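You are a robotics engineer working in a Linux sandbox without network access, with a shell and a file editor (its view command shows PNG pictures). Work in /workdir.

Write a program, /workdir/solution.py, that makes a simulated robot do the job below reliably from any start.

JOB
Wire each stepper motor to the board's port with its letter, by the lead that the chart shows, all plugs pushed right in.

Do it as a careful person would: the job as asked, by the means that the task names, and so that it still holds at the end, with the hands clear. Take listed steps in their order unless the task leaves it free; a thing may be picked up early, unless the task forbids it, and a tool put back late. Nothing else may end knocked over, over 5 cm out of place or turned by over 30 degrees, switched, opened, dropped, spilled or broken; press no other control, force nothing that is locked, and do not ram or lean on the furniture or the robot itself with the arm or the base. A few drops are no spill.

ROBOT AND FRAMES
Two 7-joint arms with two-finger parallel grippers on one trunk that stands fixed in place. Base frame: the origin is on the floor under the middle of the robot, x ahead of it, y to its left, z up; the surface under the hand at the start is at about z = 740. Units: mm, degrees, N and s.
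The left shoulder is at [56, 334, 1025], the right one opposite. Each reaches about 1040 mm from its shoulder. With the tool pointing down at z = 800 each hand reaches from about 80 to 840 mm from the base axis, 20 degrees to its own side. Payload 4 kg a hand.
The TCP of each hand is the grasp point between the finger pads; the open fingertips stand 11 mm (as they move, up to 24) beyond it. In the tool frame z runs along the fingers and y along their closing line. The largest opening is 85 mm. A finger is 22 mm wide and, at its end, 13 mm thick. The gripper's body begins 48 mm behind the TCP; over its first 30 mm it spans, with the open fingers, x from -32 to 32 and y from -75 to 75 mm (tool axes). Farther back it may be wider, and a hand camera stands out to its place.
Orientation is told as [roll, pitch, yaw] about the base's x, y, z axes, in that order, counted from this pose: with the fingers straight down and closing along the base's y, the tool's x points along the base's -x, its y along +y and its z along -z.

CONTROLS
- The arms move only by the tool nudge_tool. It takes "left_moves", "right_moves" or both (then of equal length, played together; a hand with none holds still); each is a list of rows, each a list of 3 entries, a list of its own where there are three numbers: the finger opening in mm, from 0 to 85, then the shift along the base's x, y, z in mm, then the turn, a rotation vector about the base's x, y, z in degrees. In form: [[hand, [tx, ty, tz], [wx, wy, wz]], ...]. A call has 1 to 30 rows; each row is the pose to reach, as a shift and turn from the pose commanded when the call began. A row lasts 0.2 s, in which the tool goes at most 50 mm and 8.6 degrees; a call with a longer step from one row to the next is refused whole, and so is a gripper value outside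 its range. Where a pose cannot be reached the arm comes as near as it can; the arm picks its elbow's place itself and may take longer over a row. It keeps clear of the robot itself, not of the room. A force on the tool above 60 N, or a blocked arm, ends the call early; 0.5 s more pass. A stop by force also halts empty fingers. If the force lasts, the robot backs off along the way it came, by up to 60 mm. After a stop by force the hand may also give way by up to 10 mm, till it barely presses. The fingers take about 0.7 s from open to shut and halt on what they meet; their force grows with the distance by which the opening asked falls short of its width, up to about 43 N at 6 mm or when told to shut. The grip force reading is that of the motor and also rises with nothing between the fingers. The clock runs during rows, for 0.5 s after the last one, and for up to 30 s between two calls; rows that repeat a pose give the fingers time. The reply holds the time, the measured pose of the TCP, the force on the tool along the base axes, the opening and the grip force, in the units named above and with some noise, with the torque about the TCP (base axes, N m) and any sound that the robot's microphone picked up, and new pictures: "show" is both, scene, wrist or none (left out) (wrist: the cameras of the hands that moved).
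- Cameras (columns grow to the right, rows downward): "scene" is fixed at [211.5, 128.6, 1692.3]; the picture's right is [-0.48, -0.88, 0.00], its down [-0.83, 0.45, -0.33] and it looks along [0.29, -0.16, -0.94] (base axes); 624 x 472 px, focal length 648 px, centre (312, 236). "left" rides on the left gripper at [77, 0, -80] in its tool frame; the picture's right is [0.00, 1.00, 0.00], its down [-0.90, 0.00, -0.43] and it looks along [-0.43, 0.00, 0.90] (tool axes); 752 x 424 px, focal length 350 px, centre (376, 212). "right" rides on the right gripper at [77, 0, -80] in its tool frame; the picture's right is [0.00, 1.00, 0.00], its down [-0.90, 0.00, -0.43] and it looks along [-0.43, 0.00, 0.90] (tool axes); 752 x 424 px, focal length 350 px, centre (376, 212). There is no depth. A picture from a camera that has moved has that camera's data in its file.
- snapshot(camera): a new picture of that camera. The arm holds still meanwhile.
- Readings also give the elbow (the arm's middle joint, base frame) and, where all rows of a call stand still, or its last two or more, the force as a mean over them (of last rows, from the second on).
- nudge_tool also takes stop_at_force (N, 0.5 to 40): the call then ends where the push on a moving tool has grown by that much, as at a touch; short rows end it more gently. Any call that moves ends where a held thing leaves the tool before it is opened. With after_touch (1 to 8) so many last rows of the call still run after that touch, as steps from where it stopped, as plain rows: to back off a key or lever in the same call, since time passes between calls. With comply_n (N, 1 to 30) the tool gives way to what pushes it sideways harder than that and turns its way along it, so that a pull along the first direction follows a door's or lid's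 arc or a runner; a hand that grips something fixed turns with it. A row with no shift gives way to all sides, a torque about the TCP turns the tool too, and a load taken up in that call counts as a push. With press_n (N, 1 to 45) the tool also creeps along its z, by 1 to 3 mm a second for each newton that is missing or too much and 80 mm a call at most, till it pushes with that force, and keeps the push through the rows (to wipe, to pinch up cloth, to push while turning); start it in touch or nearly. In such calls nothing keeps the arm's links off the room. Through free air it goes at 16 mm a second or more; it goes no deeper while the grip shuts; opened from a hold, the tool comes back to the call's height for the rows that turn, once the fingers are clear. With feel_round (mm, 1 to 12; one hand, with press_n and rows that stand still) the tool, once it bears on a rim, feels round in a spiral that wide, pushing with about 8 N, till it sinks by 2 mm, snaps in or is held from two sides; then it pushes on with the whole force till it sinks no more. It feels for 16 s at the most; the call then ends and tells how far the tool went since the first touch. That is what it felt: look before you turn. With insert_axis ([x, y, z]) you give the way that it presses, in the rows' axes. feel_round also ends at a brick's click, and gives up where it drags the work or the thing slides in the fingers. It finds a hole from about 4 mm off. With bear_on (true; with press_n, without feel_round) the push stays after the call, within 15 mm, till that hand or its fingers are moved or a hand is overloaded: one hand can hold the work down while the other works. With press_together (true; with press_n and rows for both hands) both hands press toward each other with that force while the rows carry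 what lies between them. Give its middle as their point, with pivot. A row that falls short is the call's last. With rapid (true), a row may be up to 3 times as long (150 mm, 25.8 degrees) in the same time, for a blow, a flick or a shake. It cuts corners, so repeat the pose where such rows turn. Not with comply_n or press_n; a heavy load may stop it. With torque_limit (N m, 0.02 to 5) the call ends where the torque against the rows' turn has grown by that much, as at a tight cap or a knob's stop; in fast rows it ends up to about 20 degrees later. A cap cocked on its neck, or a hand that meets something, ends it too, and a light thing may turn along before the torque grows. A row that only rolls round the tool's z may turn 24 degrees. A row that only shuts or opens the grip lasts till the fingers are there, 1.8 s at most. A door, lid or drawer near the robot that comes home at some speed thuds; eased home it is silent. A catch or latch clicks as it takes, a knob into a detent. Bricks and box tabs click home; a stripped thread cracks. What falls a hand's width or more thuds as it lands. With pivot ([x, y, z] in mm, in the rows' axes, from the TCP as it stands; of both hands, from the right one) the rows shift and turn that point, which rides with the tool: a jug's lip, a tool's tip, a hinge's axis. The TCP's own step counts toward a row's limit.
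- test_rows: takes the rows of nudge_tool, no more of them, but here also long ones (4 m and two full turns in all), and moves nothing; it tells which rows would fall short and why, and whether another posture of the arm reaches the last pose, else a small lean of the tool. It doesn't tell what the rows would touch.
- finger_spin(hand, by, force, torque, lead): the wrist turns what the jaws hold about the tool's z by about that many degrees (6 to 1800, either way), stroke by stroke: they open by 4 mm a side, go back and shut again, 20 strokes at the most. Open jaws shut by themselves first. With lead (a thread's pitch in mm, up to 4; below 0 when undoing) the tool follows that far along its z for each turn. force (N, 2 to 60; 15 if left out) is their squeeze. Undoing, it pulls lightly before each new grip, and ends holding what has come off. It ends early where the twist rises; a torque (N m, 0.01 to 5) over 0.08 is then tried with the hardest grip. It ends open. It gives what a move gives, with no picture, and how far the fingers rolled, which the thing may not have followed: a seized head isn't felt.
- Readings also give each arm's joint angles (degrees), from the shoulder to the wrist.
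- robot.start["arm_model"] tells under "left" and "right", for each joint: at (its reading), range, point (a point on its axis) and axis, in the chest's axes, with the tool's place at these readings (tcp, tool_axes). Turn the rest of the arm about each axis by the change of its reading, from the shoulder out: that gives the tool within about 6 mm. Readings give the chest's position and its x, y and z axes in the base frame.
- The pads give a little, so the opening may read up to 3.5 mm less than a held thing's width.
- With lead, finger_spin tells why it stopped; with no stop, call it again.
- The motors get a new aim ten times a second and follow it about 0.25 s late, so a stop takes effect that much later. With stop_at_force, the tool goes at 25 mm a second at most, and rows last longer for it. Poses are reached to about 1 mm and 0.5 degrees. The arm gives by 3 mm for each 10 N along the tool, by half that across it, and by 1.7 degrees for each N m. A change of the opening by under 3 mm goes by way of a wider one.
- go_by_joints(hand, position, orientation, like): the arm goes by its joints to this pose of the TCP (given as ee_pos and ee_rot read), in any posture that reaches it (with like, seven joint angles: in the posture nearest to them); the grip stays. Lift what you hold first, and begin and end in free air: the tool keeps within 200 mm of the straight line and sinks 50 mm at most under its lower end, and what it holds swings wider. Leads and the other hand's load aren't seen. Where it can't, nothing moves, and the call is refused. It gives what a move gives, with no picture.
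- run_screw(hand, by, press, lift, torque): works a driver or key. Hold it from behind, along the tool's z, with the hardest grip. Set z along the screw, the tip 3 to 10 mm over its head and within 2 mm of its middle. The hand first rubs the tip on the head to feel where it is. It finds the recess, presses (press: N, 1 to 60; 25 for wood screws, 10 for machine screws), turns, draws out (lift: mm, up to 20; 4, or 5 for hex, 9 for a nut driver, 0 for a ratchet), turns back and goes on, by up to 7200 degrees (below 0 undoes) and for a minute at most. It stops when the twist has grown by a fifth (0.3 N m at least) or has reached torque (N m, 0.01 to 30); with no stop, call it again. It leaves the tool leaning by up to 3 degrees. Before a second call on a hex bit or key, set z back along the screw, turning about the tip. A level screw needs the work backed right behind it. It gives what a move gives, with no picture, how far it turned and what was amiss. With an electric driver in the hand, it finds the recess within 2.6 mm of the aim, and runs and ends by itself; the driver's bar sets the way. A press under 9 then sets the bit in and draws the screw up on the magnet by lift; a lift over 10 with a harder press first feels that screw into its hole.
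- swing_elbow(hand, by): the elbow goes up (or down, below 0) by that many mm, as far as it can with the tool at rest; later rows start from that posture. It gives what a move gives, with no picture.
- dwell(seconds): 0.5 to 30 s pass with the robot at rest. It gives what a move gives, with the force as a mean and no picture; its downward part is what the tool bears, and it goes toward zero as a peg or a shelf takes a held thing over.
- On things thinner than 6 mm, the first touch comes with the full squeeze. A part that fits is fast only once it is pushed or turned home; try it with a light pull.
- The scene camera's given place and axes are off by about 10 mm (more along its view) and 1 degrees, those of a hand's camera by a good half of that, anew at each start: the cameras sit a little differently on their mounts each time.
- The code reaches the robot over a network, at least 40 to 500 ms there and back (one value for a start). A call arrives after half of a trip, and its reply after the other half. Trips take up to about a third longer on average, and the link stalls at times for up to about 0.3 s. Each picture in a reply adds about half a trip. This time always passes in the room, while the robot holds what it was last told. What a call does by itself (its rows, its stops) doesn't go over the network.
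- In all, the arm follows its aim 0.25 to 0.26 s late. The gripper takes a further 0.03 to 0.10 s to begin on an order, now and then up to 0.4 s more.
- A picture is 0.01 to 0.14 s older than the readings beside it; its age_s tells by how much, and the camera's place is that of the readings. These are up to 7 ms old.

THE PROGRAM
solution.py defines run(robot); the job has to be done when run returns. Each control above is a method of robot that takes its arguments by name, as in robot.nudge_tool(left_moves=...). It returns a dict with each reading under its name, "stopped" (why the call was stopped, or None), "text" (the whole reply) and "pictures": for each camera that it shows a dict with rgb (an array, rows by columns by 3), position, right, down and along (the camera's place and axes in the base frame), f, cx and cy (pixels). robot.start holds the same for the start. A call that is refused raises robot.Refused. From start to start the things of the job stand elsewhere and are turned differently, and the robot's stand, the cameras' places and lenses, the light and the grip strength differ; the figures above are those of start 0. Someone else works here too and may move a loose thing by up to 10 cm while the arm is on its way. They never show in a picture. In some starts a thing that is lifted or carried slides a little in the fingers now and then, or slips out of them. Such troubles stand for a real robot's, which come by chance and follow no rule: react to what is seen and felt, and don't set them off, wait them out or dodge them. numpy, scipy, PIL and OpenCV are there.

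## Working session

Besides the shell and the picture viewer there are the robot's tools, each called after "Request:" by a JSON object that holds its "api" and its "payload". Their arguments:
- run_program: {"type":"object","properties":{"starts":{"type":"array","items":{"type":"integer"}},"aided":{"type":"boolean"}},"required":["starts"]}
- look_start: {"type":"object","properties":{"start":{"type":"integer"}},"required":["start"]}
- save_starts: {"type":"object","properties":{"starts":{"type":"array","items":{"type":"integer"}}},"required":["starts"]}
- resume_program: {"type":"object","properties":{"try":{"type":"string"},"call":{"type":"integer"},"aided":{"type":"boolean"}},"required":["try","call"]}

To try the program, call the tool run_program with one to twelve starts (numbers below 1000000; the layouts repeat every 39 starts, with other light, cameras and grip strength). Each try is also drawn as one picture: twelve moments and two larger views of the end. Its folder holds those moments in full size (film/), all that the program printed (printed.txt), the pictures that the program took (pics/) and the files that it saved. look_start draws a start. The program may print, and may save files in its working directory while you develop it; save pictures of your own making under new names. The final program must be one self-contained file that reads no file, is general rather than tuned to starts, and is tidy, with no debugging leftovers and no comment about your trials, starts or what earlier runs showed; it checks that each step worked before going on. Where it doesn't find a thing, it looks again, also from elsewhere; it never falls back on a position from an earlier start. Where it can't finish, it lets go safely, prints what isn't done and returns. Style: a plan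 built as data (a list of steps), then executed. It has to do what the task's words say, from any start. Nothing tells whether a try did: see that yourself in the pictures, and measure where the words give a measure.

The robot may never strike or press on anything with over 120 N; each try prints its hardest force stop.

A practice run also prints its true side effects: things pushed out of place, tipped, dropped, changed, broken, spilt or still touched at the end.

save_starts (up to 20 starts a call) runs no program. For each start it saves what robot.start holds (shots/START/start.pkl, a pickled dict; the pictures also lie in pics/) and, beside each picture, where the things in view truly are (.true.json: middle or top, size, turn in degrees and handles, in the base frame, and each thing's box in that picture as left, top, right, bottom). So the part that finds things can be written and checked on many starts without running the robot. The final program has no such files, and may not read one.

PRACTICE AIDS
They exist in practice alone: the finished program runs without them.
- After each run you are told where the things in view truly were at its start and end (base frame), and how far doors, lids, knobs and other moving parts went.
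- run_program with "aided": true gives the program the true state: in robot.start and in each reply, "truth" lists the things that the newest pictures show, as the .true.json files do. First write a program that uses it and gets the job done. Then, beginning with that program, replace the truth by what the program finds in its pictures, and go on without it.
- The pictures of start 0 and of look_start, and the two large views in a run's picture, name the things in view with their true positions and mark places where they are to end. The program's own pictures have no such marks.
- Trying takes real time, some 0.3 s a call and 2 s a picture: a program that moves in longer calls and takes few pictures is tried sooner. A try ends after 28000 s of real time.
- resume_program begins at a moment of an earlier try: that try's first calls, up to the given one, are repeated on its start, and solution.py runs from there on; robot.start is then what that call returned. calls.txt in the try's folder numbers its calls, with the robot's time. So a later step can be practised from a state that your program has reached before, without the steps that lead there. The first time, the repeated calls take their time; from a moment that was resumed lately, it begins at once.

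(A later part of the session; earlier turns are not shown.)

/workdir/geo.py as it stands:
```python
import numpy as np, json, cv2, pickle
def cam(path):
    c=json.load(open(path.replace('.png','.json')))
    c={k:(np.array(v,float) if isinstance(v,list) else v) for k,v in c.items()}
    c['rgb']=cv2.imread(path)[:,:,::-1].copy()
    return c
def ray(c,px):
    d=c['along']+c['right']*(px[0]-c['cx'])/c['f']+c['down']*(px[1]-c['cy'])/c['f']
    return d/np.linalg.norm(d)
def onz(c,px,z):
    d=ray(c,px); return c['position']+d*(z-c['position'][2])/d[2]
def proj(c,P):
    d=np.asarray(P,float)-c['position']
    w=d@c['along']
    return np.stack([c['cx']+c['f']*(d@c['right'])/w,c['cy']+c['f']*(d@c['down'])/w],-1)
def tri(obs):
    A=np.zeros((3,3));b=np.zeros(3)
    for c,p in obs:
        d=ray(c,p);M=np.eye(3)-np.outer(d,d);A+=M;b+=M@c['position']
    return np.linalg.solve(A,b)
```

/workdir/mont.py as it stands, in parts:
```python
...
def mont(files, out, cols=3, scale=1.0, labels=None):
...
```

View /workdir/v/a.png

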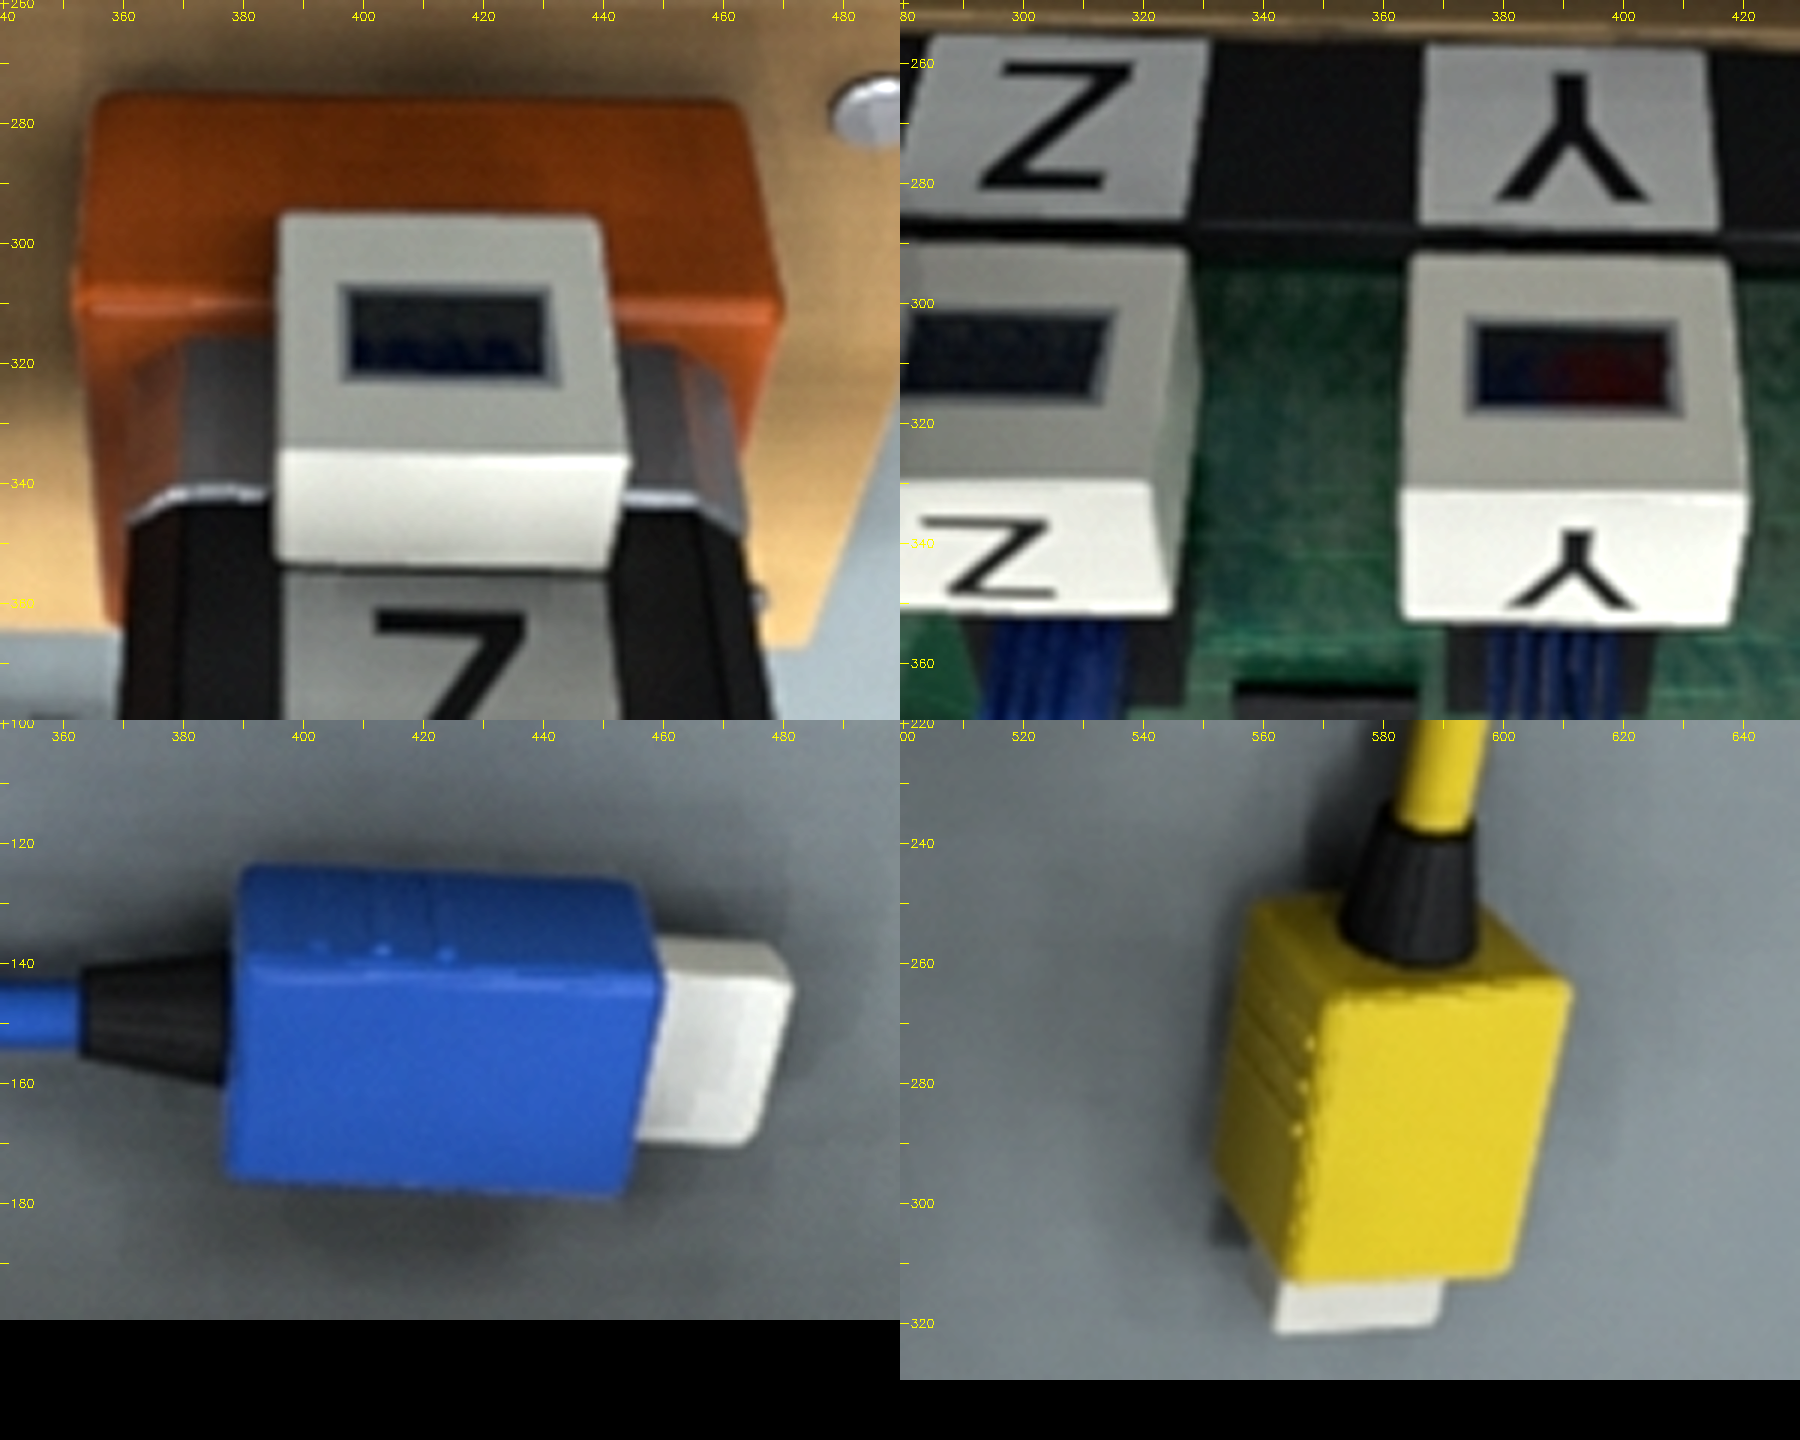

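```bash
cd /workdir; cat > ba0.py <<'E'
from geo import *
from scipy.optimize import least_squares
from scipy.spatial.transform import Rotation as Rot
d='runs/004_start0/pics/'
C={k:cam(d+'%03d_left.png'%k) for k in [2,4,5,6,8,9,10,12,13,14,15,16,17]}
off={2:(0,0),4:(902,0),5:(0,509),6:(902,509),8:(0,1018),9:(902,1018),10:(0,0),12:(902,0),13:(0,509),14:(902,509),15:(0,1018),16:(902,1018),17:(0,1527)}
m=lambda k,x,y:(k,((x-off[k][0]+.5)/1.2-.5,(y-off[k][1]+.5)/1.2-.5))
O={
'screwFL':[m(2,750,229),m(4,1525,280),m(5,647,823),m(6,1486,843),m(14,1239,813),m(16,1328,1159),m(17,617,1738)],
'pcbscrewFL':[m(2,560,231),m(4,1209,291),m(6,1052,876),m(8,616,1304),m(9,1558,1365),m(13,586,690)],
'pcbscrewFR':[m(2,363,228),m(8,292,1295),m(9,1173,1353),m(10,197,362),m(13,319,687)],
'Ytop_fr':[(10,(363,331)),m(13,468,671),m(8,473,1303),m(4,1037,293),m(9,1389,1383)],
'Ytop_fl':[(10,(420.5,331.5)),m(13,508,671),m(8,523,1304),m(4,1091,294),m(9,1448,1384)],
'Ytop_br':[(10,(363.5,352.5)),m(13,469,699),m(8,473,1333),m(9,1389,1405)],
'Ybot_fr':[(10,(365,291.5)),m(8,474,1284),m(9,1388,1351)],
'Zm_top_fr':[(6,(385.5,334.5)),m(4,1450,299),m(15,200,1150)][:2],
'Zm_top_fl':[(6,(444,335.5)),m(4,1501,300),m(13,840,675)],
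'Zm_bot_fr':[(6,(386,295)),m(4,1444,279),m(5,556,842)],
'Xm_top_fr':[m(4,1286,296),m(5,379,873),m(13,671,673),m(9,1684,1387),m(15,187,1106)],
'Xm_top_fl':[m(4,1337,297),m(5,436,874),m(13,711,674),m(9,1751,1388),m(15,213,1204)],
'Em_top_fr':[m(8,134,1297),m(9,993,1375),m(13,192,667)],
'Em_top_fl':[m(8,185,1298),m(9,1059,1376),m(13,233,668)],
'Xshaft':[m(4,1301,440),m(13,750,739),m(14,989,631),m(8,805,1446),m(2,656,301)],
'Zshaft':[m(4,1496,442),m(14,1085,858),m(2,765,306)],
'Eshaft':[m(8,102,1437),m(13,154,734),m(2,271,296)],
'Xhole1':[m(4,1266,368),m(13,689,704),m(14,1079,560),m(8,713,1382)],
'Xhole2':[m(4,1348,370),m(13,752,705),m(14,1113,672),m(8,819,1385)],
'Xhole3':[m(4,1269,420),m(13,685,767),m(14,971,567)],
'plankFLtop':[m(2,765,220),m(4,1546,265),m(5,677,804),m(6,1517,818),m(14,1257,826),m(17,569,1710)],
'plankFRtop':[m(2,162,208)],
'plankBL':[m(13,828,837),m(6,1470,949)],
'plankBR':[m(13,66,833),m(2,193,310)],
'orZ_top_fr':[(6,(352,310)),m(5,515,849),m(4,1410,295)],
'orZ_top_fl':[(6,(469,312)),m(4,1513,297)],
'orZ_bot_fr':[(6,(356,275)),m(5,517,821),m(4,1410,277)],
'labY_top_r':[(10,(366,287.5)),m(9,1389,1346),m(5,112,826)],
'labY_top_l':[(10,(415.5,288)),m(9,1442,1346),m(5,167,827)],
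'labY_bot_r':[(10,(367,257)),m(9,1387,1313),m(5,143,800)],
'pcbBL':[m(13,588,828),m(4,1237,414),m(8,611,1439)],
'pcbFL':[m(13,595,680),m(8,629,1294),m(4,1223,281)],
'pcbFR':[m(13,311,678),m(8,283,1284)],
}
def corr(c,x):
    R=np.stack([c['right'],c['down'],c['along']],1); c2=dict(c)
    c2['position']=c['position']+R@x[:3]; R=R@Rot.from_rotvec(x[3:6],degrees=True).as_matrix()
    c2['right'],c2['down'],c2['along']=R.T; return c2
O={k:v for k,v in O.items() if len(v)>1}
def res(x,pr=False):
    Cs={k:corr(c,x) for k,c in C.items()}; r=[];P={}
    for n,ob in O.items():
        p=tri([(Cs[k],q) for k,q in ob]);P[n]=p
        e=np.concatenate([proj(Cs[k],p)-q for k,q in ob]); r.append(e)
        if pr: P[n]=(p,np.abs(e).max())
    return P if pr else np.concatenate(r+[x[:3]/6,x[3:]/.6])
s=least_squares(res,np.zeros(6),loss='soft_l1');print(s.x.round(2))
P=res(s.x,True)
u=P['Em_top_fr'][0]-P['Zm_top_fl'][0];u[2]=0;u/=np.linalg.norm(u);v=np.cross([0,0,1],u);o=(P['pcbscrewFL'][0]+P['pcbscrewFR'][0])/2
o=o+v*((P['Ytop_fr'][0]-o)@v);o[2]=740
print(o,np.degrees(np.arctan2(u[1],u[0])))
for n,(p,e) in P.items(): print(n,np.round([(p-o)@u,(p-o)@v,p[2]-740],1),round(e,1))
E
python3 ba0.py
```

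```text
[  1.6    0.72 -12.85   0.17  -1.    -0.24]
[575.12260808 122.29910748 740.        ] -44.85935732738171
screwFL [-231.1   10.3   14.8] 1.3
pcbscrewFL [-75.6   7.4  34.5] 1.2
pcbscrewFR [75.6  7.4 33.1] 3.9
Ytop_fr [-8.  -0.  49.6] 4.2
Ytop_fl [-29.5   0.4  48.9] 3.2
Ytop_br [-8.7 14.5 50. ] 2.7
Ybot_fr [-8.5 -1.  34. ] 1.0
Zm_top_fr [-185.     0.6   49.8] 0.1
Zm_top_fl [-206.2    0.    50. ] 1.2
Zm_bot_fr [-185.3    0.5   32.1] 0.6
Xm_top_fr [-115.3   -1.8   47.4] 33.8
Xm_top_fl [-136.5   -1.9   47.7] 23.8
Em_top_fr [136.3   0.   48.4] 3.6
Em_top_fl [114.3   0.5  48.1] 4.2
Xshaft [-126.3   31.5   96.2] 7.7
Zshaft [-195.8   31.4   97.2] 1.6
Eshaft [124.9  32.5  95.7] 1.2
Xhole1 [-109.    19.6   72.9] 12.6
Xhole2 [-141.8   17.6   75.8] 1.8
Xhole3 [-110.    46.7   76.7] 4.5
plankFLtop [-243.     2.6    9.7] 8.7
plankBL [-240.2   96.9   13.9] 1.1
plankBR [238.6  97.   15.3] 0.2
orZ_top_fr [-170.4   10.7   30.7] 4.1
orZ_top_fl [-219.     8.8   33.7] 1.2
orZ_bot_fr [-171.8    8.5   15.8] 0.7
labY_top_r [-8.5 -4.6 33.7] 2.8
labY_top_l [-28.6  -2.9  32.2] 2.4
labY_bot_r [-8.6 -0.2 14.8] 0.9
pcbBL [-81.8  84.8  39.3] 7.0
pcbFL [-81.6   2.7  32.7] 1.3
pcbFR [79.4  2.4 32.5] 0.3
```

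```bash
cd /workdir; cat >> ba0.py <<'E'
Cs={k:corr(c,s.x) for k,c in C.items()}
by={}
for n,ob in O.items():
    for k,q in ob: by.setdefault(k,[]).append((n,(proj(Cs[k],P[n][0])-q).round(1).tolist()))
for k in sorted(by): print(k,C[k]['position'],C[k]['along'],by[k])
E
python3 ba0.py | tail -13 | cut -c1-700; sed -n 9p runs/004_start0/printed.txt | cut -c300-
```

```text
pcbFR [79.4  2.4 32.5] 0.3
2 [ 503.3   43.2 1059.4] [ 0.2978  0.3087 -0.9034] [('screwFL', [-0.4, -0.1]), ('pcbscrewFL', [0.4, 0.4]), ('pcbscrewFR', [-1.0, -0.4]), ('Xshaft', [-0.8, 1.8]), ('Zshaft', [-0.7, -0.1]), ('Eshaft', [-0.8, 0.7]), ('plankFLtop', [-1.1, -1.8]), ('plankBR', [0.1, -0.0])]
4 [410.7 160.5 932.1] [ 0.3012  0.3143 -0.9003] [('screwFL', [0.0, 0.7]), ('pcbscrewFL', [-0.0, -0.5]), ('Ytop_fr', [1.4, -1.8]), ('Ytop_fl', [-1.2, -2.1]), ('Zm_top_fr', [0.1, 0.0]), ('Zm_top_fl', [-0.8, -0.8]), ('Zm_bot_fr', [-0.6, -0.0]), ('Xm_top_fr', [1.5, -6.0]), ('Xm_top_fl', [-0.1, -6.1]), ('Xshaft', [1.3, -2.0]), ('Zshaft', [0.5, 1.4]), ('Xhole1', [-0.6, -0.7]), ('Xhole2', [-0.8, -0.1]), ('Xhole3', [1.6, 3.5]), ('plankFLtop', [1.4, -1.4]), ('orZ_top_fr', [-0.4, 0.5]), ('orZ_top_fl', [0.9, 0.2]), ('orZ_bot_fr', [-0.5, -0.3]), ('pcbBL', [0.3, 4.3]), ('pcbFL', [-1.3, -0.9])]
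5 [380.8 126.4 859.8] [ 0.4922  0.5188 -0.6989] [('screwFL', [0.5, 1.3]), ('Zm_bot_fr', [0.4, 0.5]), ('Xm_top_fr', [-0.7, -2.8]), ('Xm_top_fl', [-1.2, -2.2]), ('plankFLtop', [-0.1, 1.3]), ('orZ_top_fr', [1.1, 3.0]), ('orZ_bot_fr', [-0.1, 0.1]), ('labY_top_r', [-0.3, 2.8]), ('labY_top_l', [-0.3, 2.4]), ('labY_bot_r', [-0.1, -0.4])]
6 [369.  174.4 848.6] [ 0.4631  0.4514 -0.7628] [('screwFL', [0.1, -0.1]), ('pcbscrewFL', [0.4, -0.8]), ('Zm_top_fr', [-0.1, -0.0]), ('Zm_top_fl', [-0.2, -0.1]), ('Zm_bot_fr', [0.4, -0.4]), ('plankFLtop', [1.9, 1.5]), ('plankBL', [0.9, 0.9]), ('orZ_top_fr', [-0.6, -4.1]), ('orZ_top_fl', [-1.2, -0.4]), ('orZ_bot_fr', [0.7, 0.3])]
8 [518.8  60.5 932.9] [ 0.2916  0.3243 -0.8999] [('pcbscrewFL', [0.2, -0.1]), ('pcbscrewFR', [-0.2, -0.6]), ('Ytop_fr', [-0.1, -0.4]), ('Ytop_fl', [0.1, -0.2]), ('Ytop_br', [-0.0, -1.0]), ('Ybot_fr', [-0.9, -0.1]), ('Em_top_fr', [-0.0, -3.6]), ('Em_top_fl', [1.3, -2.8]), ('Xshaft', [-0.7, 5.1]), ('Eshaft', [0.4, -0.4]), ('Xhole1', [12.6, -0.6]), ('Xhole2', [-0.8, -0.5]), ('pcbBL', [-7.0, -4.0]), ('pcbFL', [0.6, -0.5]), ('pcbFR', [-0.3, 0.0])]
9 [489.   27.2 856.8] [ 0.4959  0.514  -0.6999] [('pcbscrewFL', [-1.2, 0.8]), ('pcbscrewFR', [3.9, 3.0]), ('Ytop_fr', [-0.0, 4.2]), ('Ytop_fl', [0.2, 3.2]), ('Ytop_br', [-0.6, 2.7]), ('Ybot_fr', [0.7, -0.7]), ('Xm_top_fr', [3.3, -1.5]), ('Xm_top_fl', [-2.3, -1.0]), ('Em_top_fr', [-0.2, 2.7]), ('Em_top_fl', [-4.2, 2.7]), ('labY_top_r', [0.3, -1.7]), ('labY_top_l', [-0.6, -1.5]), ('labY_bot_r', [-0.2, -0.4])]
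10 [491.4  53.9 849.9] [ 0.445   0.4673 -0.764 ] [('pcbscrewFR', [-0.1, -2.7]), ('Ytop_fr', [-0.6, -2.2]), ('Ytop_fl', [0.3, -2.6]), ('Ytop_br', [1.1, -2.3]), ('Ybot_fr', [0.5, 1.0]), ('labY_top_r', [-0.5, -1.5]), ('labY_top_l', [0.6, -1.2]), ('labY_bot_r', [0.3, 0.9])]
13 [ 598.   139.1 1000.6] [ 0.0464  0.0897 -0.9948] [('pcbscrewFL', [0.1, -0.4]), ('pcbscrewFR', [-1.0, 0.0]), ('Ytop_fr', [-0.2, 0.5]), ('Ytop_fl', [0.4, 1.6]), ('Ytop_br', [-0.1, 0.4]), ('Zm_top_fl', [1.2, 0.4]), ('Xm_top_fr', [-1.8, -1.8]), ('Xm_top_fl', [-1.9, -2.6]), ('Em_top_fr', [0.2, 1.6]), ('Em_top_fl', [1.6, 2.0]), ('Xshaft', [0.6, -2.4]), ('Eshaft', [1.2, -0.6]), ('Xhole1', [-6.3, 4.5]), ('Xhole2', [1.8, 0.6]), ('Xhole3', [-0.5, -0.2]), ('plankBL', [-1.1, -0.3]), ('plankBR', [-0.2, 0.0]), ('pcbBL', [5.3, -1.6]), ('pcbFL', [0.7, 1.2]), ('pcbFR', [0.2, 0.0])]
14 [447.5 166.3 931.8] [-0.2839  0.3214 -0.9033] [('screwFL', [0.8, -0.5]), ('Xshaft', [7.7, 0.6]), ('Zshaft', [1.6, 0.1]), ('Xhole1', [-0.8, -5.0]), ('Xhole2', [0.9, -0.4]), ('Xhole3', [4.5, -2.5]), ('plankFLtop', [2.4, -0.3])]
15 [451.4 164.7 855.5] [-0.2845  0.3233 -0.9025] [('Xm_top_fr', [-33.8, 1.5]), ('Xm_top_fl', [-23.8, 13.8])]
16 [450.6 313.2 841.5] [-0.4785 -0.4372 -0.7614] [('screwFL', [0.3, -0.5])]
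17 [345.5 340.  857.6] [ 0.2238 -0.6102 -0.7599] [('screwFL', [-0.9, -0.6]), ('plankFLtop', [8.7, -1.0])]
 -310.0]", 'stops so far: 1', 'stopped in row 5 (left hand): the arm was blocked; the commanded pose is now the measured one']
```

```bash
cd /workdir; cat > colstat.py <<'E'
from geo import *
import sys
rows={}
for i in range(40):
    s=pickle.load(open(f'shots/{i}/start.pkl','rb'))
    for cn in ['left','right','scene']:
        c=s['pictures'][cn]; im=c['rgb']
        T=json.load(open(f'shots/{i}/pics/000_{cn}.true.json'))['things']
        tb=[]
        for t in T:
            if 'plug' in t['name'] and 'box' in t:
                x0,y0,x1,y1=t['box']; p=im[max(y0,0):y1,max(x0,0):x1].reshape(-1,3).astype(float)
                if len(p)<30: continue
                ch=p.max(1)-p.min(1); q=np.median(p[ch>=np.percentile(ch,88)],0)
                ring=im[max(y0-10,0):y1+10,max(x0-10,0):x1+10].reshape(-1,3); tb.append(np.median(ring,0))
                rows.setdefault((cn!='scene',t['name']),[]).append(q)
        if tb: rows.setdefault((cn!='scene','table'),[]).append(np.median(tb,0))
for k in sorted(rows):
    a=np.array(rows[k]); h=cv2.cvtColor(a[None].astype(np.uint8),cv2.COLOR_RGB2HSV)[0]
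    print(k,len(a),np.percentile(a,[5,50,95],0).round().tolist(),'hsv',np.percentile((h+[20,0,0])%[180,256,256]-[20,0,0],[3,50,97],0).round().tolist())
E
python3 colstat.py; python3 -c "
from mont import *
r=[1,7,14,16,22,28,33,37]
mont([f'shots/{i}/pics/000_{c}.png' for i in r for c in ['left','right']],f'v/a.png',4,0.62,[i for i in r for c in 'lr'])
"
```

```text
(False, 'blue plug') 79 [[38.0, 75.0, 143.0], [52.0, 98.0, 176.0], [70.0, 131.0, 215.0]] hsv [[107.0, 158.0, 142.0], [109.0, 180.0, 177.0], [110.0, 196.0, 217.0]]
(False, 'green plug') 78 [[51.0, 129.0, 58.0], [64.0, 154.0, 72.0], [85.0, 186.0, 103.0]] hsv [[59.0, 129.0, 126.0], [63.0, 149.0, 154.0], [66.0, 164.0, 190.0]]
(False, 'red plug') 80 [[158.0, 45.0, 39.0], [185.0, 57.0, 50.0], [215.0, 75.0, 71.0]] hsv [[0.0, 163.0, 153.0], [1.0, 186.0, 185.0], [2.0, 205.0, 220.0]]
(False, 'table') 40 [[106.0, 112.0, 108.0], [134.0, 138.0, 129.0], [156.0, 159.0, 157.0]] hsv [[17.0, 3.0, 110.0], [69.0, 17.0, 138.0], [99.0, 44.0, 169.0]]
(False, 'yellow plug') 80 [[186.0, 166.0, 30.0], [216.0, 194.0, 48.0], [240.0, 224.0, 80.0]] hsv [[24.0, 163.0, 185.0], [26.0, 200.0, 216.0], [29.0, 220.0, 245.0]]
(True, 'blue plug') 148 [[38.0, 74.0, 132.0], [55.0, 103.0, 179.0], [86.0, 134.0, 220.0]] hsv [[107.0, 131.0, 125.0], [109.0, 178.0, 179.0], [111.0, 198.0, 227.0]]
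(True, 'green plug') 131 [[43.0, 120.0, 51.0], [70.0, 162.0, 78.0], [102.0, 200.0, 114.0]] hsv [[57.0, 118.0, 117.0], [63.0, 144.0, 162.0], [67.0, 167.0, 203.0]]
(True, 'red plug') 128 [[153.0, 39.0, 34.0], [195.0, 62.0, 56.0], [228.0, 92.0, 85.0]] hsv [[0.0, 152.0, 147.0], [1.0, 180.0, 195.0], [2.0, 206.0, 238.0]]
(True, 'table') 80 [[100.0, 103.0, 98.0], [134.0, 137.0, 133.0], [173.0, 175.0, 166.0]] hsv [[14.0, 4.0, 101.0], [42.0, 17.0, 138.0], [101.0, 47.0, 181.0]]
(True, 'yellow plug') 145 [[184.0, 161.0, 28.0], [225.0, 200.0, 51.0], [255.0, 234.0, 89.0]] hsv [[23.0, 158.0, 180.0], [26.0, 196.0, 225.0], [29.0, 221.0, 255.0]]
```

View /workdir/v/a.png

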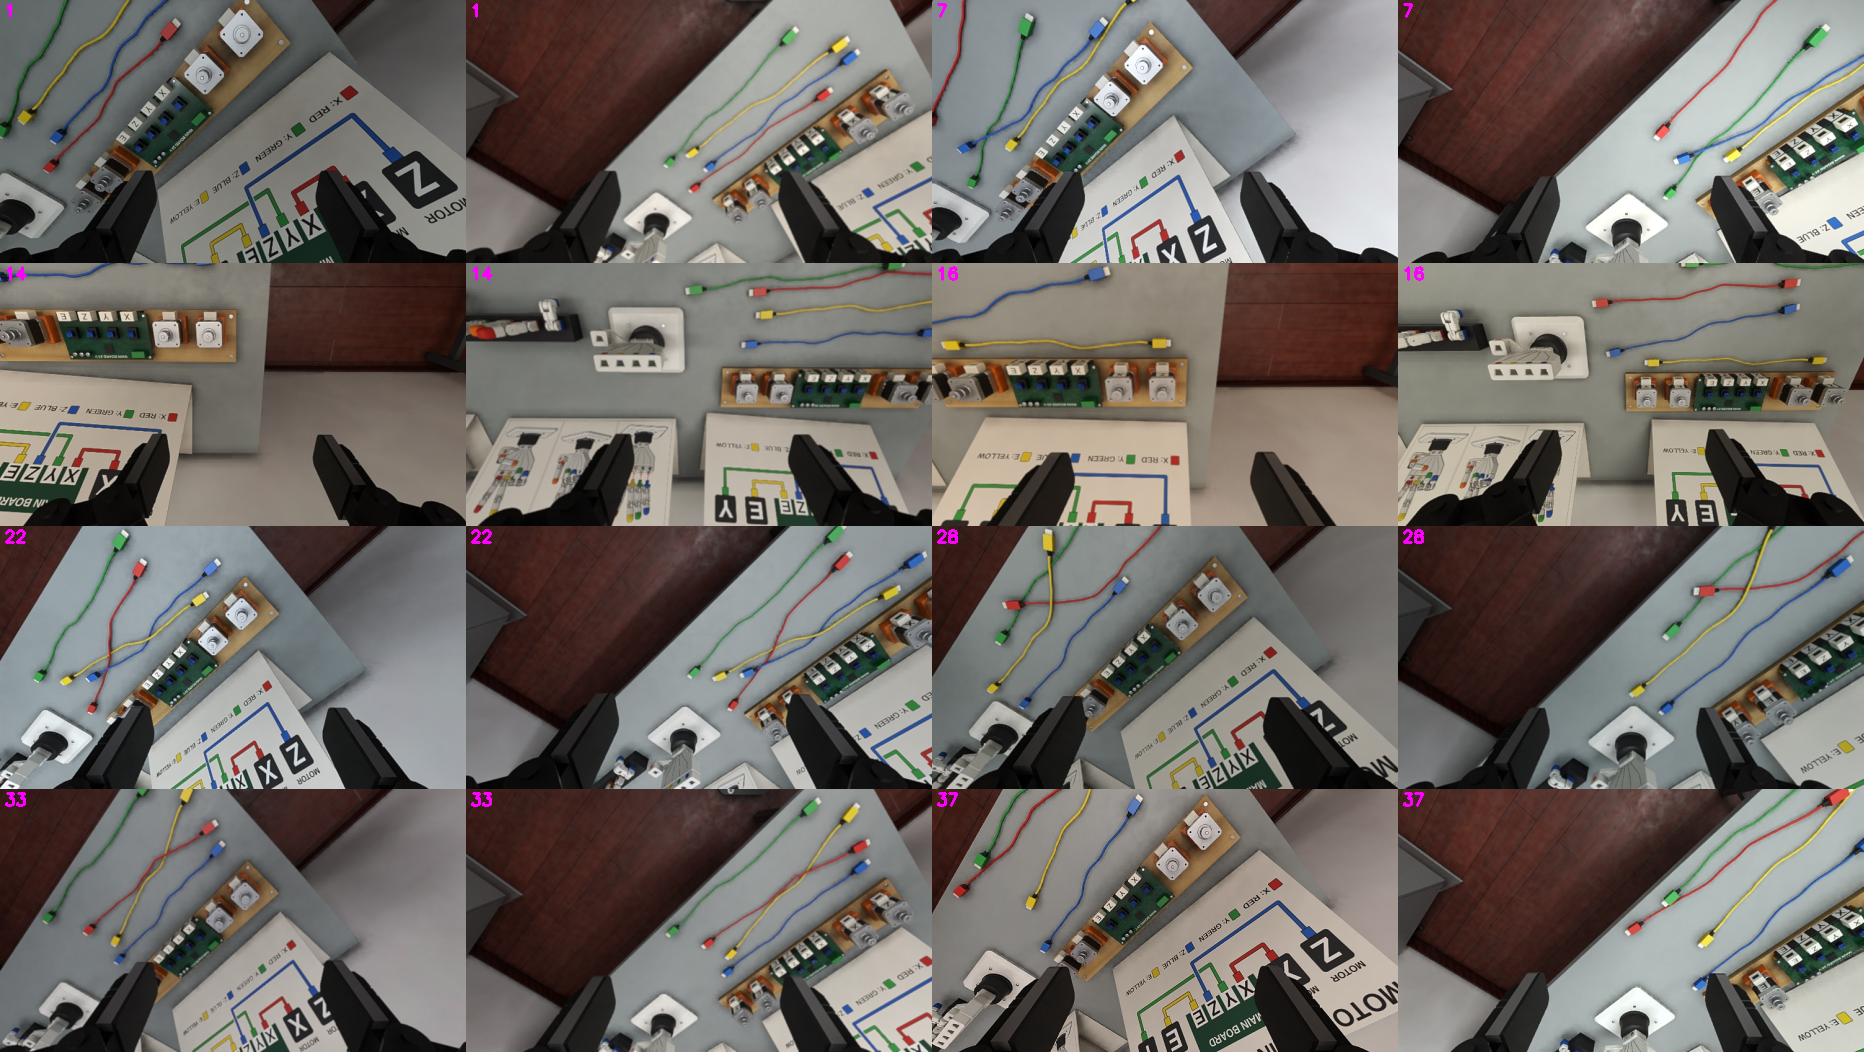

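```bash
cd /workdir; mkdir -p src; cat > src/a_head.py <<'E'
"""Wires four stepper motors to the main board with the leads that the chart shows.

Frames: the base frame is the robot's.  The rig frame has its origin on the bench under the middle of the row of
sockets, x along that row to the right, y into the sockets and z up.  A plug's frame has its origin in the middle
of the coloured body, x toward the tip and z through a broad face.  Lengths are in mm, angles in degrees.
"""
import itertools
from dataclasses import dataclass, field

import cv2
import numpy as np
from scipy.optimize import least_squares
from scipy.spatial.transform import Rotation

HANDS = ("left", "right")
BENCH_Z = 740.0
UP = np.array([0.0, 0.0, 1.0])


# ---------------------------------------------------------------- geometry

def unit(v):
    return v / max(np.linalg.norm(v), 1e-9)


def wrap(angle):
    return (angle + 180.0) % 360.0 - 180.0


def turn(vector):
    """Rotation matrix of a rotation vector in degrees."""
    return cv2.Rodrigues(np.radians(np.asarray(vector, float)))[0]


def turn_of(matrix):
    return Rotation.from_matrix(matrix).as_rotvec(degrees=True)


def heading(v):
    return float(np.degrees(np.arctan2(v[1], v[0])))


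class Pose:
    """A rigid placement: point = R @ local + p."""

    def __init__(self, p=(0, 0, 0), R=None):
        self.p = np.array(p, float)
        self.R = np.eye(3) if R is None else np.array(R, float)

    def __matmul__(self, other):
        return Pose(self.p + self.R @ other.p, self.R @ other.R)

    def __call__(self, points):
        return np.asarray(points, float) @ self.R.T + self.p

    def inverse(self):
        return Pose(-self.R.T @ self.p, self.R.T)

    def local(self, points):
        return (np.asarray(points, float) - self.p) @ self.R

    def shifted(self, shift):
        return Pose(self.p + shift, self.R)

    def nudged(self, x):
        """Moved by x[:3] and turned by x[3:6] in its own axes."""
        return self @ Pose(x[:3], turn(x[3:6]))

    def toward(self, other, share):
        return Pose(self.p + share * (other.p - self.p), turn(share * turn_of(other.R @ self.R.T)) @ self.R)

    def gap(self, other):
        return float(np.linalg.norm(other.p - self.p)), float(np.linalg.norm(turn_of(other.R @ self.R.T)))


def flat_pose(x, y, z, yaw):
    return Pose((x, y, z), turn((0, 0, yaw)))


E
cat > src/b_pic.py <<'E'
# ---------------------------------------------------------------- pictures

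class Picture:
    """One picture with its camera's stated pose; `mount` is the estimated error of that pose."""

    def __init__(self, data, name, mount, opening=None):
        self.name, self.mount, self.opening = name, mount, opening
        axes = np.stack([np.asarray(data[k], float) for k in ("right", "down", "along")], 1)
        self.stated = Pose(data["position"], Rotation.from_matrix(axes).as_matrix())
        self.f, self.centre = float(data["f"]), np.array([data["cx"], data["cy"]], float) - 0.5
        self.rgb = balanced(np.asarray(data["rgb"]))
        self.size = np.array(self.rgb.shape[1::-1])
        self.smooth = cv2.GaussianBlur(self.rgb, (0, 0), 0.7)

    @property
    def pose(self):
        return self.stated.nudged(self.mount)

    def project(self, points, pose=None):
        q = (pose or self.pose).local(points)
        return self.centre + self.f * q[..., :2] / np.maximum(q[..., 2:], 1.0)

    def rays(self, pixels):
        q = (np.asarray(pixels, float) - self.centre) / self.f
        return np.concatenate([q, np.ones_like(q[..., :1])], -1) @ self.pose.R.T

    def on_level(self, pixels, z):
        rays, eye = self.rays(pixels), self.pose.p
        return eye + rays * ((z - eye[2]) / np.minimum(rays[..., 2:], -1e-3))

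    def inside(self, pixels, margin=3):
        return np.all((pixels >= margin) & (pixels <= self.size - 1 - margin), -1)

    def classes(self):
        """Masks of the colours that matter."""
        if not hasattr(self, "_classes"):
            hue, sat, val = cv2.split(cv2.cvtColor(self.smooth / 255.0, cv2.COLOR_RGB2HSV))
            self._classes = {
                "red": ((hue > 345) | (hue < 9)) & (sat > 0.5) & (val > 0.22),
                "orange": (hue > 12) & (hue < 28) & (sat > 0.68) & (val > 0.2),
                "wood": (hue > 26) & (hue < 43) & (sat > 0.3) & (sat < 0.7) & (val > 0.2),
                "yellow": (hue > 45) & (hue < 66) & (sat > 0.5) & (val > 0.22),
                "green": (hue > 105) & (hue < 143) & (sat > 0.4) & (val > 0.2),
                "circuit": (hue > 115) & (hue < 175) & (sat > 0.3) & (val > 0.1) & (val < 0.55),
                "blue": (hue > 205) & (hue < 235) & (sat > 0.48) & (val > 0.22),
                "grey": (sat < 0.2) & (val > 0.25),
            }
        return self._classes


def balanced(rgb):
    """The picture as floats, scaled so that its greyish parts have no cast and a set brightness."""
    pixels = rgb[::4, ::4].reshape(-1, 3).astype(np.float32)
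    high = pixels.max(1)
    greyish = pixels[(high - pixels.min(1) < 0.25 * high) & (high > 60) & (high < 250)]
    grey = np.median(greyish, 0) if len(greyish) > 200 else np.full(3, 140.0)
    return (rgb * (140.0 / grey)).astype(np.float32)


def sample(image, pixels):
    """Bilinear samples of an image at an array of pixels."""
    flat = pixels.reshape(-1, 2).astype(np.float32)
    count = len(flat)
    padded = np.zeros((-(-max(count, 1) // 256) * 256, 2), np.float32)
    padded[:count] = flat
    out = cv2.remap(image, padded.reshape(-1, 256, 2), None, cv2.INTER_LINEAR, borderMode=cv2.BORDER_CONSTANT)
    return out.reshape((-1,) + image.shape[2:])[:count].reshape(pixels.shape[:-1] + image.shape[2:])


E
cat > src/d_coarse.py <<'E'
def spot_rig(pictures):
    """Rough pose of the rig: its plan view of wood, orange and circuit board, matched on the bench's plane."""
    cell = 5.0
    xs, ys = np.arange(-100, 1300, cell), np.arange(-1000, 1000, cell)
    grid = np.stack(np.meshgrid(xs, ys, [BENCH_Z + 22.0], indexing="ij"), -1)[:, :, 0]
    seen = np.zeros(grid.shape[:2] + (3,), np.float32)
    for picture in pictures:
        masks = picture.classes()
        layers = np.stack([masks[k] for k in ("wood", "orange", "circuit")], -1).astype(np.float32)
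        seen += sample(layers, picture.project(grid))
    seen = np.sqrt(cv2.GaussianBlur(seen, (0, 0), 1.2))
    span = np.arange(-56, 57) * cell
    around = np.stack(np.meshgrid(span, span, [0.0], indexing="ij"), -1)[:, :, 0]
    best = (-1.0, None)
    for yaw in np.arange(-180, 0, 2.0):
        x, y, _ = np.moveaxis(flat_pose(0, 0, 0, yaw).local(around), -1, 0)
        plank = (abs(x) < 240) & (y > -4) & (y < 98)
        circuit = (abs(x) < 81) & (y > 10) & (y < 92)
        mounts = (abs(abs(abs(x) - 161) - 35) < 26) & (y > 5) & (y < 58)
        plan = np.stack([plank & ~circuit & ~mounts, mounts, circuit], -1).astype(np.float32)
        margin = (abs(x) < 270) & (y > -35) & (y < 130)
        plan -= margin[..., None] * plan.sum((0, 1)) / margin.sum()
        match = cv2.matchTemplate(seen, plan, cv2.TM_CCORR) / np.square(plan).sum()
        i, j = np.unravel_index(match.argmax(), match.shape)
        if match[i, j] > best[0]:
            best = (float(match[i, j]), flat_pose(xs[i + 56], ys[j + 56], BENCH_Z, yaw))
    return best


E
cat > lib.py <<'E'
import glob,pickle,json
for f in sorted(glob.glob('/workdir/src/*.py')): exec(compile(open(f).read(),f,'exec'))
def start_pics(i):
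    s=pickle.load(open(f'/workdir/shots/{i}/start.pkl','rb'))
    return [Picture(s['pictures'][c],c,np.zeros(6),85 if c!='scene' else None) for c in ['left','right','scene']]
def truth(i):
    T={}
    for c in ['scene','left','right']:
        for t in json.load(open(f'/workdir/shots/{i}/pics/000_{c}.true.json'))['things']:
            T[(t['name'],tuple(t.get('centre',t.get('top',()))))]=t
    return list(T.values())
def load_pic(path,mount=None,opening=None):
    c=json.load(open(path.replace('.png','.json'))); c['rgb']=cv2.imread(path)[:,:,::-1].copy()
    return Picture(c,path.split('_')[-1][:-4],np.zeros(6) if mount is None else mount,opening)
def bgr(p): return np.clip(p.rgb[:,:,::-1],0,255).astype(np.uint8).copy()
E
cat > t1.py <<'E'
from lib import *
import time
out={}
for i in range(39):
    t=time.time();P=start_pics(i); sc,rig=spot_rig(P[:2]); out[i]=(rig.p[0],rig.p[1],heading(rig.R[:,0]))
    T=truth(i); s=''
    for col in ['red','green','blue','yellow']:
        pl=sorted([(rig.local(t['centre']),wrap(t['yaw']+90-out[i][2]),t) for t in T if t['name']==col+' plug'],key=lambda a:a[0][0])
        s+=' '+col[0]+':'+' '.join('(%d,%d,%d%s)'%(p[0],p[1],y,'' if t['tilt']==90 and t['foot_top_z'][1]<=753 else ' t%d z%d'%(t['tilt'],t['foot_top_z'][1])) for p,y,t in pl)
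    h=[(rig.local(t['centre']).round().tolist(),t['size'],round(t['yaw']-out[i][2])) for t in T if t['name']=='printed robot hand']
    ch=[(rig.local(t['centre']).round().tolist()[:2],round(t['yaw']-out[i][2])) for t in T if t['name']=='wiring chart']
    print(i,'%.2f'%sc,np.round(out[i]).astype(int),s,h,ch)
pickle.dump(out,open('rigs.pkl','wb'))
E
time python3 t1.py
```

```text
0 0.53 [570 125 -46]  r:(-68,-49,166 t87 z755) (282,-149,-16) g:(-71,-137,171) (288,-196,-9) b:(-189,-53,178) (175,-64,-2) y:(-193,-135,-176) (165,-169,-18) [] [([12.0, 233.0], -2)]
1 0.55 [565 -20 -46]  r:(-113,-38,178) (251,-49,-2) g:(-125,-183,-175) (238,-149,5) b:(-188,-69,-180) (176,-71,0) y:(-184,-105,176) (179,-129,-4) [] [([-59.0, 242.0], -2)]
2 0.64 [605  80 -46]  r:(-261,-112,169) (76,-237,-37) g:(-106,-115,179 t89 z754) (257,-117,1) b:(-247,-17,170) (111,-82,-10) y:(-186,-105,-172) (165,-166,-12) [] []
3 0.51 [580 130 -46]  r:(-217,-206,-171) (124,-92,34 t87 z754) g:(-157,-233,-178) (207,-219,2) b:(-139,-59,162) (201,-188,-28 t87 z755) y:(-85,-106,168) (270,-184,-12) [([404.0, -59.0, 78.0], [152.0, 136.0, 156.0], 1)] [([27.0, 214.0], 0)]
4 0.50 [565  55 -48]  r:(-234,-59,179) (124,-111,-18) g:(-110,-192,-173) (252,-147,7) b:(-181,-95,166) (163,-31,29) y:(-93,-32,168) (264,-99,-6) [] [([-13.0, 226.0], 4)]
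5 0.62 [575  55 -46]  r:(-254,-96,169) (104,-167,-11) g:(-53,-190,-179) (311,-182,1) b:(-184,-39,179) (179,-45,-1) y:(-111,-99,179) (253,-105,-1) [] [([27.0, 220.0], 3)]
6 0.56 [570  50 -46]  r:(-253,-85,-171) (108,-29,9) g:(-209,-198,176) (154,-221,-4) b:(-112,-134,-163) (238,-31,16) y:(-20,-19,176) (335,38,22) [] [([14.0, 244.0], 3)]
7 0.47 [565  50 -48]  r:(-167,-228,-170) (191,-164,10) g:(-82,-130,-165) (270,-38,14) b:(-163,-53,-178) (197,-89,-17 t87 z755) y:(-243,-48,-177) (121,-31,3) [([409.0, -27.0, 78.0], [152.0, 136.0, 156.0], 3)] [([53.0, 232.0], -1)]
8 0.55 [570  50 -46]  r:(-228,-182,-175) (134,-151,5) g:(-85,-222,-169) (273,-155,11) b:(-233,-31,176) (130,-59,-4) y:(-83,-33,178) (280,-48,-2) [([404.0, -45.0, 78.0], [152.0, 136.0, 156.0], 1)] [([-41.0, 228.0], 0)]
9 0.64 [605 160 -46]  r:(-243,-65,163) (111,-143,-12) g:(-92,-157,-158 t92 z759) (259,-71,4) b:(-162,-64,179) (200,-36,6) y:(-145,-143,169) (218,-153,5) [] [([24.0, 221.0], 2)]
10 0.52 [570  50 -46]  r:(-212,-166,-176) (151,-138,4) g:(-62,-216,-170) (296,-156,10) b:(-210,-82,-170) (149,-22,10) y:(-65,-111,-166) (287,-21,14) [] [([42.0, 243.0], 0)]
11 0.56 [565 125 -46]  r:(-230,-187,-177) (133,-168,3) g:(-38,-226,-175) (325,-193,5) b:(-145,-66,172) (210,-143,-13) y:(-230,-105,171) (131,-78,7) [([411.0, -45.0, 78.0], [152.0, 136.0, 156.0], 1)] [([-39.0, 228.0], 1)]
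12 0.58 [605 155 -46]  r:(-197,-163,-177) (166,-145,3) g:(-151,-219,-176) (212,-197,4) b:(-241,-85,-175) (115,-24,3) y:(-89,-10,163 t89 z754) (268,-79,-6) [] [([-24.0, 219.0], 0)]
13 0.56 [565  55 -46]  r:(-116,-176,-180) (247,-175,0) g:(-189,-227,-176) (175,-201,4) b:(-242,-118,-166) (110,-27,14) y:(-238,-45,169) (119,-115,-11) [] [([65.0, 220.0], 2)]
14 0.61 [ 490 -265  -90]  r:(-182,-189,-174) (181,-151,6) g:(-58,-198,-173) (304,-154,7) b:(-178,-75,-176) (187,-50,4) y:(-201,-138,-176) (163,-110,4) [([406.0, -54.0, 78.0], [152.0, 136.0, 156.0], 0)] [([76.0, 233.0], -5)]
15 0.50 [575 125 -46]  r:(-221,-139,177) (144,-155,-3) g:(-133,-189,-180) (231,-191,0) b:(-90,-50,179) (275,-56,-1) y:(-100,-129,-179) (264,-123,1) [] [([-34.0, 227.0], -1)]
16 0.64 [ 490 -270  -90]  r:(-80,-179,-175) (283,-147,5) g:(-254,-211,-180) (110,-215,0) b:(-94,-133,-166) (261,-47,14) y:(-189,-25,-180) (176,-23,0) [([401.0, -54.0, 78.0], [152.0, 136.0, 156.0], 0)] [([-31.0, 232.0], -2)]
17 0.58 [575  45 -46]  r:(-249,-152,179) (115,-158,-1) g:(-97,-215,-170) (262,-153,10) b:(-125,-41,-178) (239,-26,2) y:(-213,-102,179) (151,-107,-1) [] [([27.0, 238.0], -3)]
18 0.54 [575  55 -46]  r:(-268,-151,179) (87,-219,-21) g:(-99,-148,1 t93 z755) (264,-143,179) b:(-171,-89,162) (183,-152,3 t89 z758) y:(-77,-93,91 t90 z755) (280,-165,86 t92 z756) [([404.0, -52.0, 78.0], [152.0, 136.0, 156.0], 1)] [([15.0, 241.0], 0)]
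19 0.49 [605  15 -46]  r:(-228,-170,-175) (133,-136,5) g:(-68,-224,-174) (294,-184,6) b:(-74,-58,177) (289,-76,-3) y:(-120,-119,-179) (243,-111,1) [] [([36.0, 226.0], 1)]
20 0.55 [575  55 -46]  r:(-214,-134,176) (149,-157,-4) g:(-137,-206,-180) (227,-204,0) b:(-235,-33,-179) (129,-29,1) y:(-120,-119,-178) (243,-107,2) [] [([-39.0, 225.0], -1)]
21 0.51 [600 150 -46]  r:(-234,-157,175) (126,-214,-4) g:(-112,-245,-149 t88 z754) (233,-151,6) b:(-183,-53,179) (181,-56,-1) y:(-110,-16,179) (254,-21,-1) [] []
22 0.62 [570 -15 -46]  r:(-99,-146,-171) (246,-37,16) g:(-112,-195,-176) (251,-168,4) b:(-195,-57,176) (163,-82,-16 t87 z755) y:(-139,-33,169) (214,-120,-14) [] [([53.0, 232.0], 2)]
23 0.57 [575  55 -44]  r:(-108,-148,179) (256,-150,-1) g:(-211,-224,-175) (152,-194,5) b:(-172,-59,-177) (191,-40,3) y:(-191,-131,-177) (172,-114,3) [] [([-1.0, 211.0], -2)]
24 0.62 [580  55 -44]  r:(-163,-186,176) (198,-234,-8) g:(-69,-222,-158 t88 z754) (281,-124,14) b:(-216,-98,-170) (143,-39,9) y:(-81,-37,-177) (282,-20,-2) [([398.0, -70.0, 78.0], [152.0, 136.0, 156.0], -1)] []
25 0.59 [575  50 -46]  r:(-243,-191,-175) (86,-66,44 t85 z758) g:(-75,-148,179) (285,-192,-8) b:(-133,-44,169) (225,-113,-11) y:(-170,-118,173) (189,-172,-9) [] [([-41.0, 228.0], 1)]
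26 0.47 [575  55 -46]  r:(-214,-223,-167) (141,-146,9) g:(-82,-149,-174) (280,-108,5 t91 z753) b:(-225,-53,-179) (139,-49,1) y:(-146,-125,-179) (217,-110,2 t94 z759) [([404.0, -52.0, 78.0], [152.0, 136.0, 156.0], 1)] []
27 0.49 [610 160 -46]  r:(-205,-174,-179) (159,-166,1) g:(-121,-195,-178) (242,-178,2) b:(-162,-72,-176) (200,-45,4) y:(-86,-108,-171) (273,-50,9) [] [([-11.0, 223.0], -1)]
28 0.55 [565 195 -46]  r:(-235,-107,-168) (96,-196,-42 t93 z759) g:(-186,-204,-176) (177,-180,4) b:(-71,-79,-177) (292,-58,4) y:(-38,-210,-145 t88 z754) (304,-131,-4) [([410.0, -44.0, 78.0], [152.0, 136.0, 156.0], 1)] [([-16.0, 246.0], 3)]
29 0.59 [570 195 -44]  r:(-110,-148,177) (253,-170,-3) g:(-160,-193,174) (202,-232,-6) b:(-154,-87,164) (196,-60,22 t89 z753) y:(-69,-44,173) (282,-127,-5) [] [([-7.0, 231.0], 3)]
30 0.60 [570 125 -46]  r:(-111,-167,-175) (252,-137,5) g:(-79,-205,179) (285,-214,-2) b:(-134,-74,-176) (229,-45,4) y:(-234,-124,-179) (130,-119,1) [] [([43.0, 227.0], -3)]
31 0.64 [610 150 -44]  r:(-265,-231,-164) (89,-152,7) g:(-178,-151,168) (179,-203,2) b:(-175,-52,179) (189,-62,-1) y:(-213,-129,-175) (150,-96,5) [] [([47.0, 225.0], 0)]
32 0.58 [575  55 -46]  r:(-60,-123,160) (290,-110,17) g:(-99,-201,-171) (225,-64,45) b:(-257,-80,-175) (106,-46,5) y:(-77,-41,-173) (284,2,7) [([404.0, -52.0, 78.0], [152.0, 136.0, 156.0], 1)] [([-23.0, 217.0], -1)]
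33 0.61 [615  15 -44]  r:(-234,-97,167) (124,-154,-5) g:(-205,-224,178) (159,-238,-2) b:(-215,-57,-180) (149,-59,0) y:(-250,-162,-168) (107,-94,9) [] []
34 0.57 [605 155 -46]  r:(-86,-158,-151 t88 z754) (250,-19,18) g:(-74,-210,-175) (290,-181,4) b:(-167,-27,178) (188,-90,-25 t88 z754) y:(-190,-132,-171) (169,-109,10) [] [([37.0, 231.0], 3)]
35 0.55 [565 -20 -46]  r:(-70,-9,153 t88 z754) (274,-118,-11) g:(-159,-206,-180) (205,-209,0) b:(-150,-156,-131) (177,-46,-3) y:(-250,-46,177) (109,-101,-6) [] [([-23.0, 232.0], 1)]
36 0.50 [605  20 -46]  r:(-165,-148,-180) (199,-146,0) g:(-65,-195,178) (299,-208,-2) b:(-198,-39,-177) (166,-20,3) y:(-85,-131,-168) (271,-56,12) [([409.0, -49.0, 78.0], [152.0, 136.0, 156.0], 1)] [([-22.0, 233.0], 2)]
37 0.57 [605 -55 -44]  r:(-133,-167,170) (226,-228,-10) g:(-228,-222,-180) (136,-224,0) b:(-137,-69,-174) (225,-30,6) y:(-213,-164,-171) (147,-110,9) [([403.0, -59.0, 78.0], [152.0, 136.0, 156.0], -1)] [([-31.0, 232.0], -4)]
38 0.56 [575  45 -46]  r:(-257,-46,166) (89,-154,-26 t89 z754) g:(120,-210,3) b:(-123,-65,-178) (241,-50,2) y:(-178,-126,179) (185,-94,-1) [] [([-21.0, 237.0], 0)]
real	2m14.466s
user	2m10.292s
sys	0m1.565s
```

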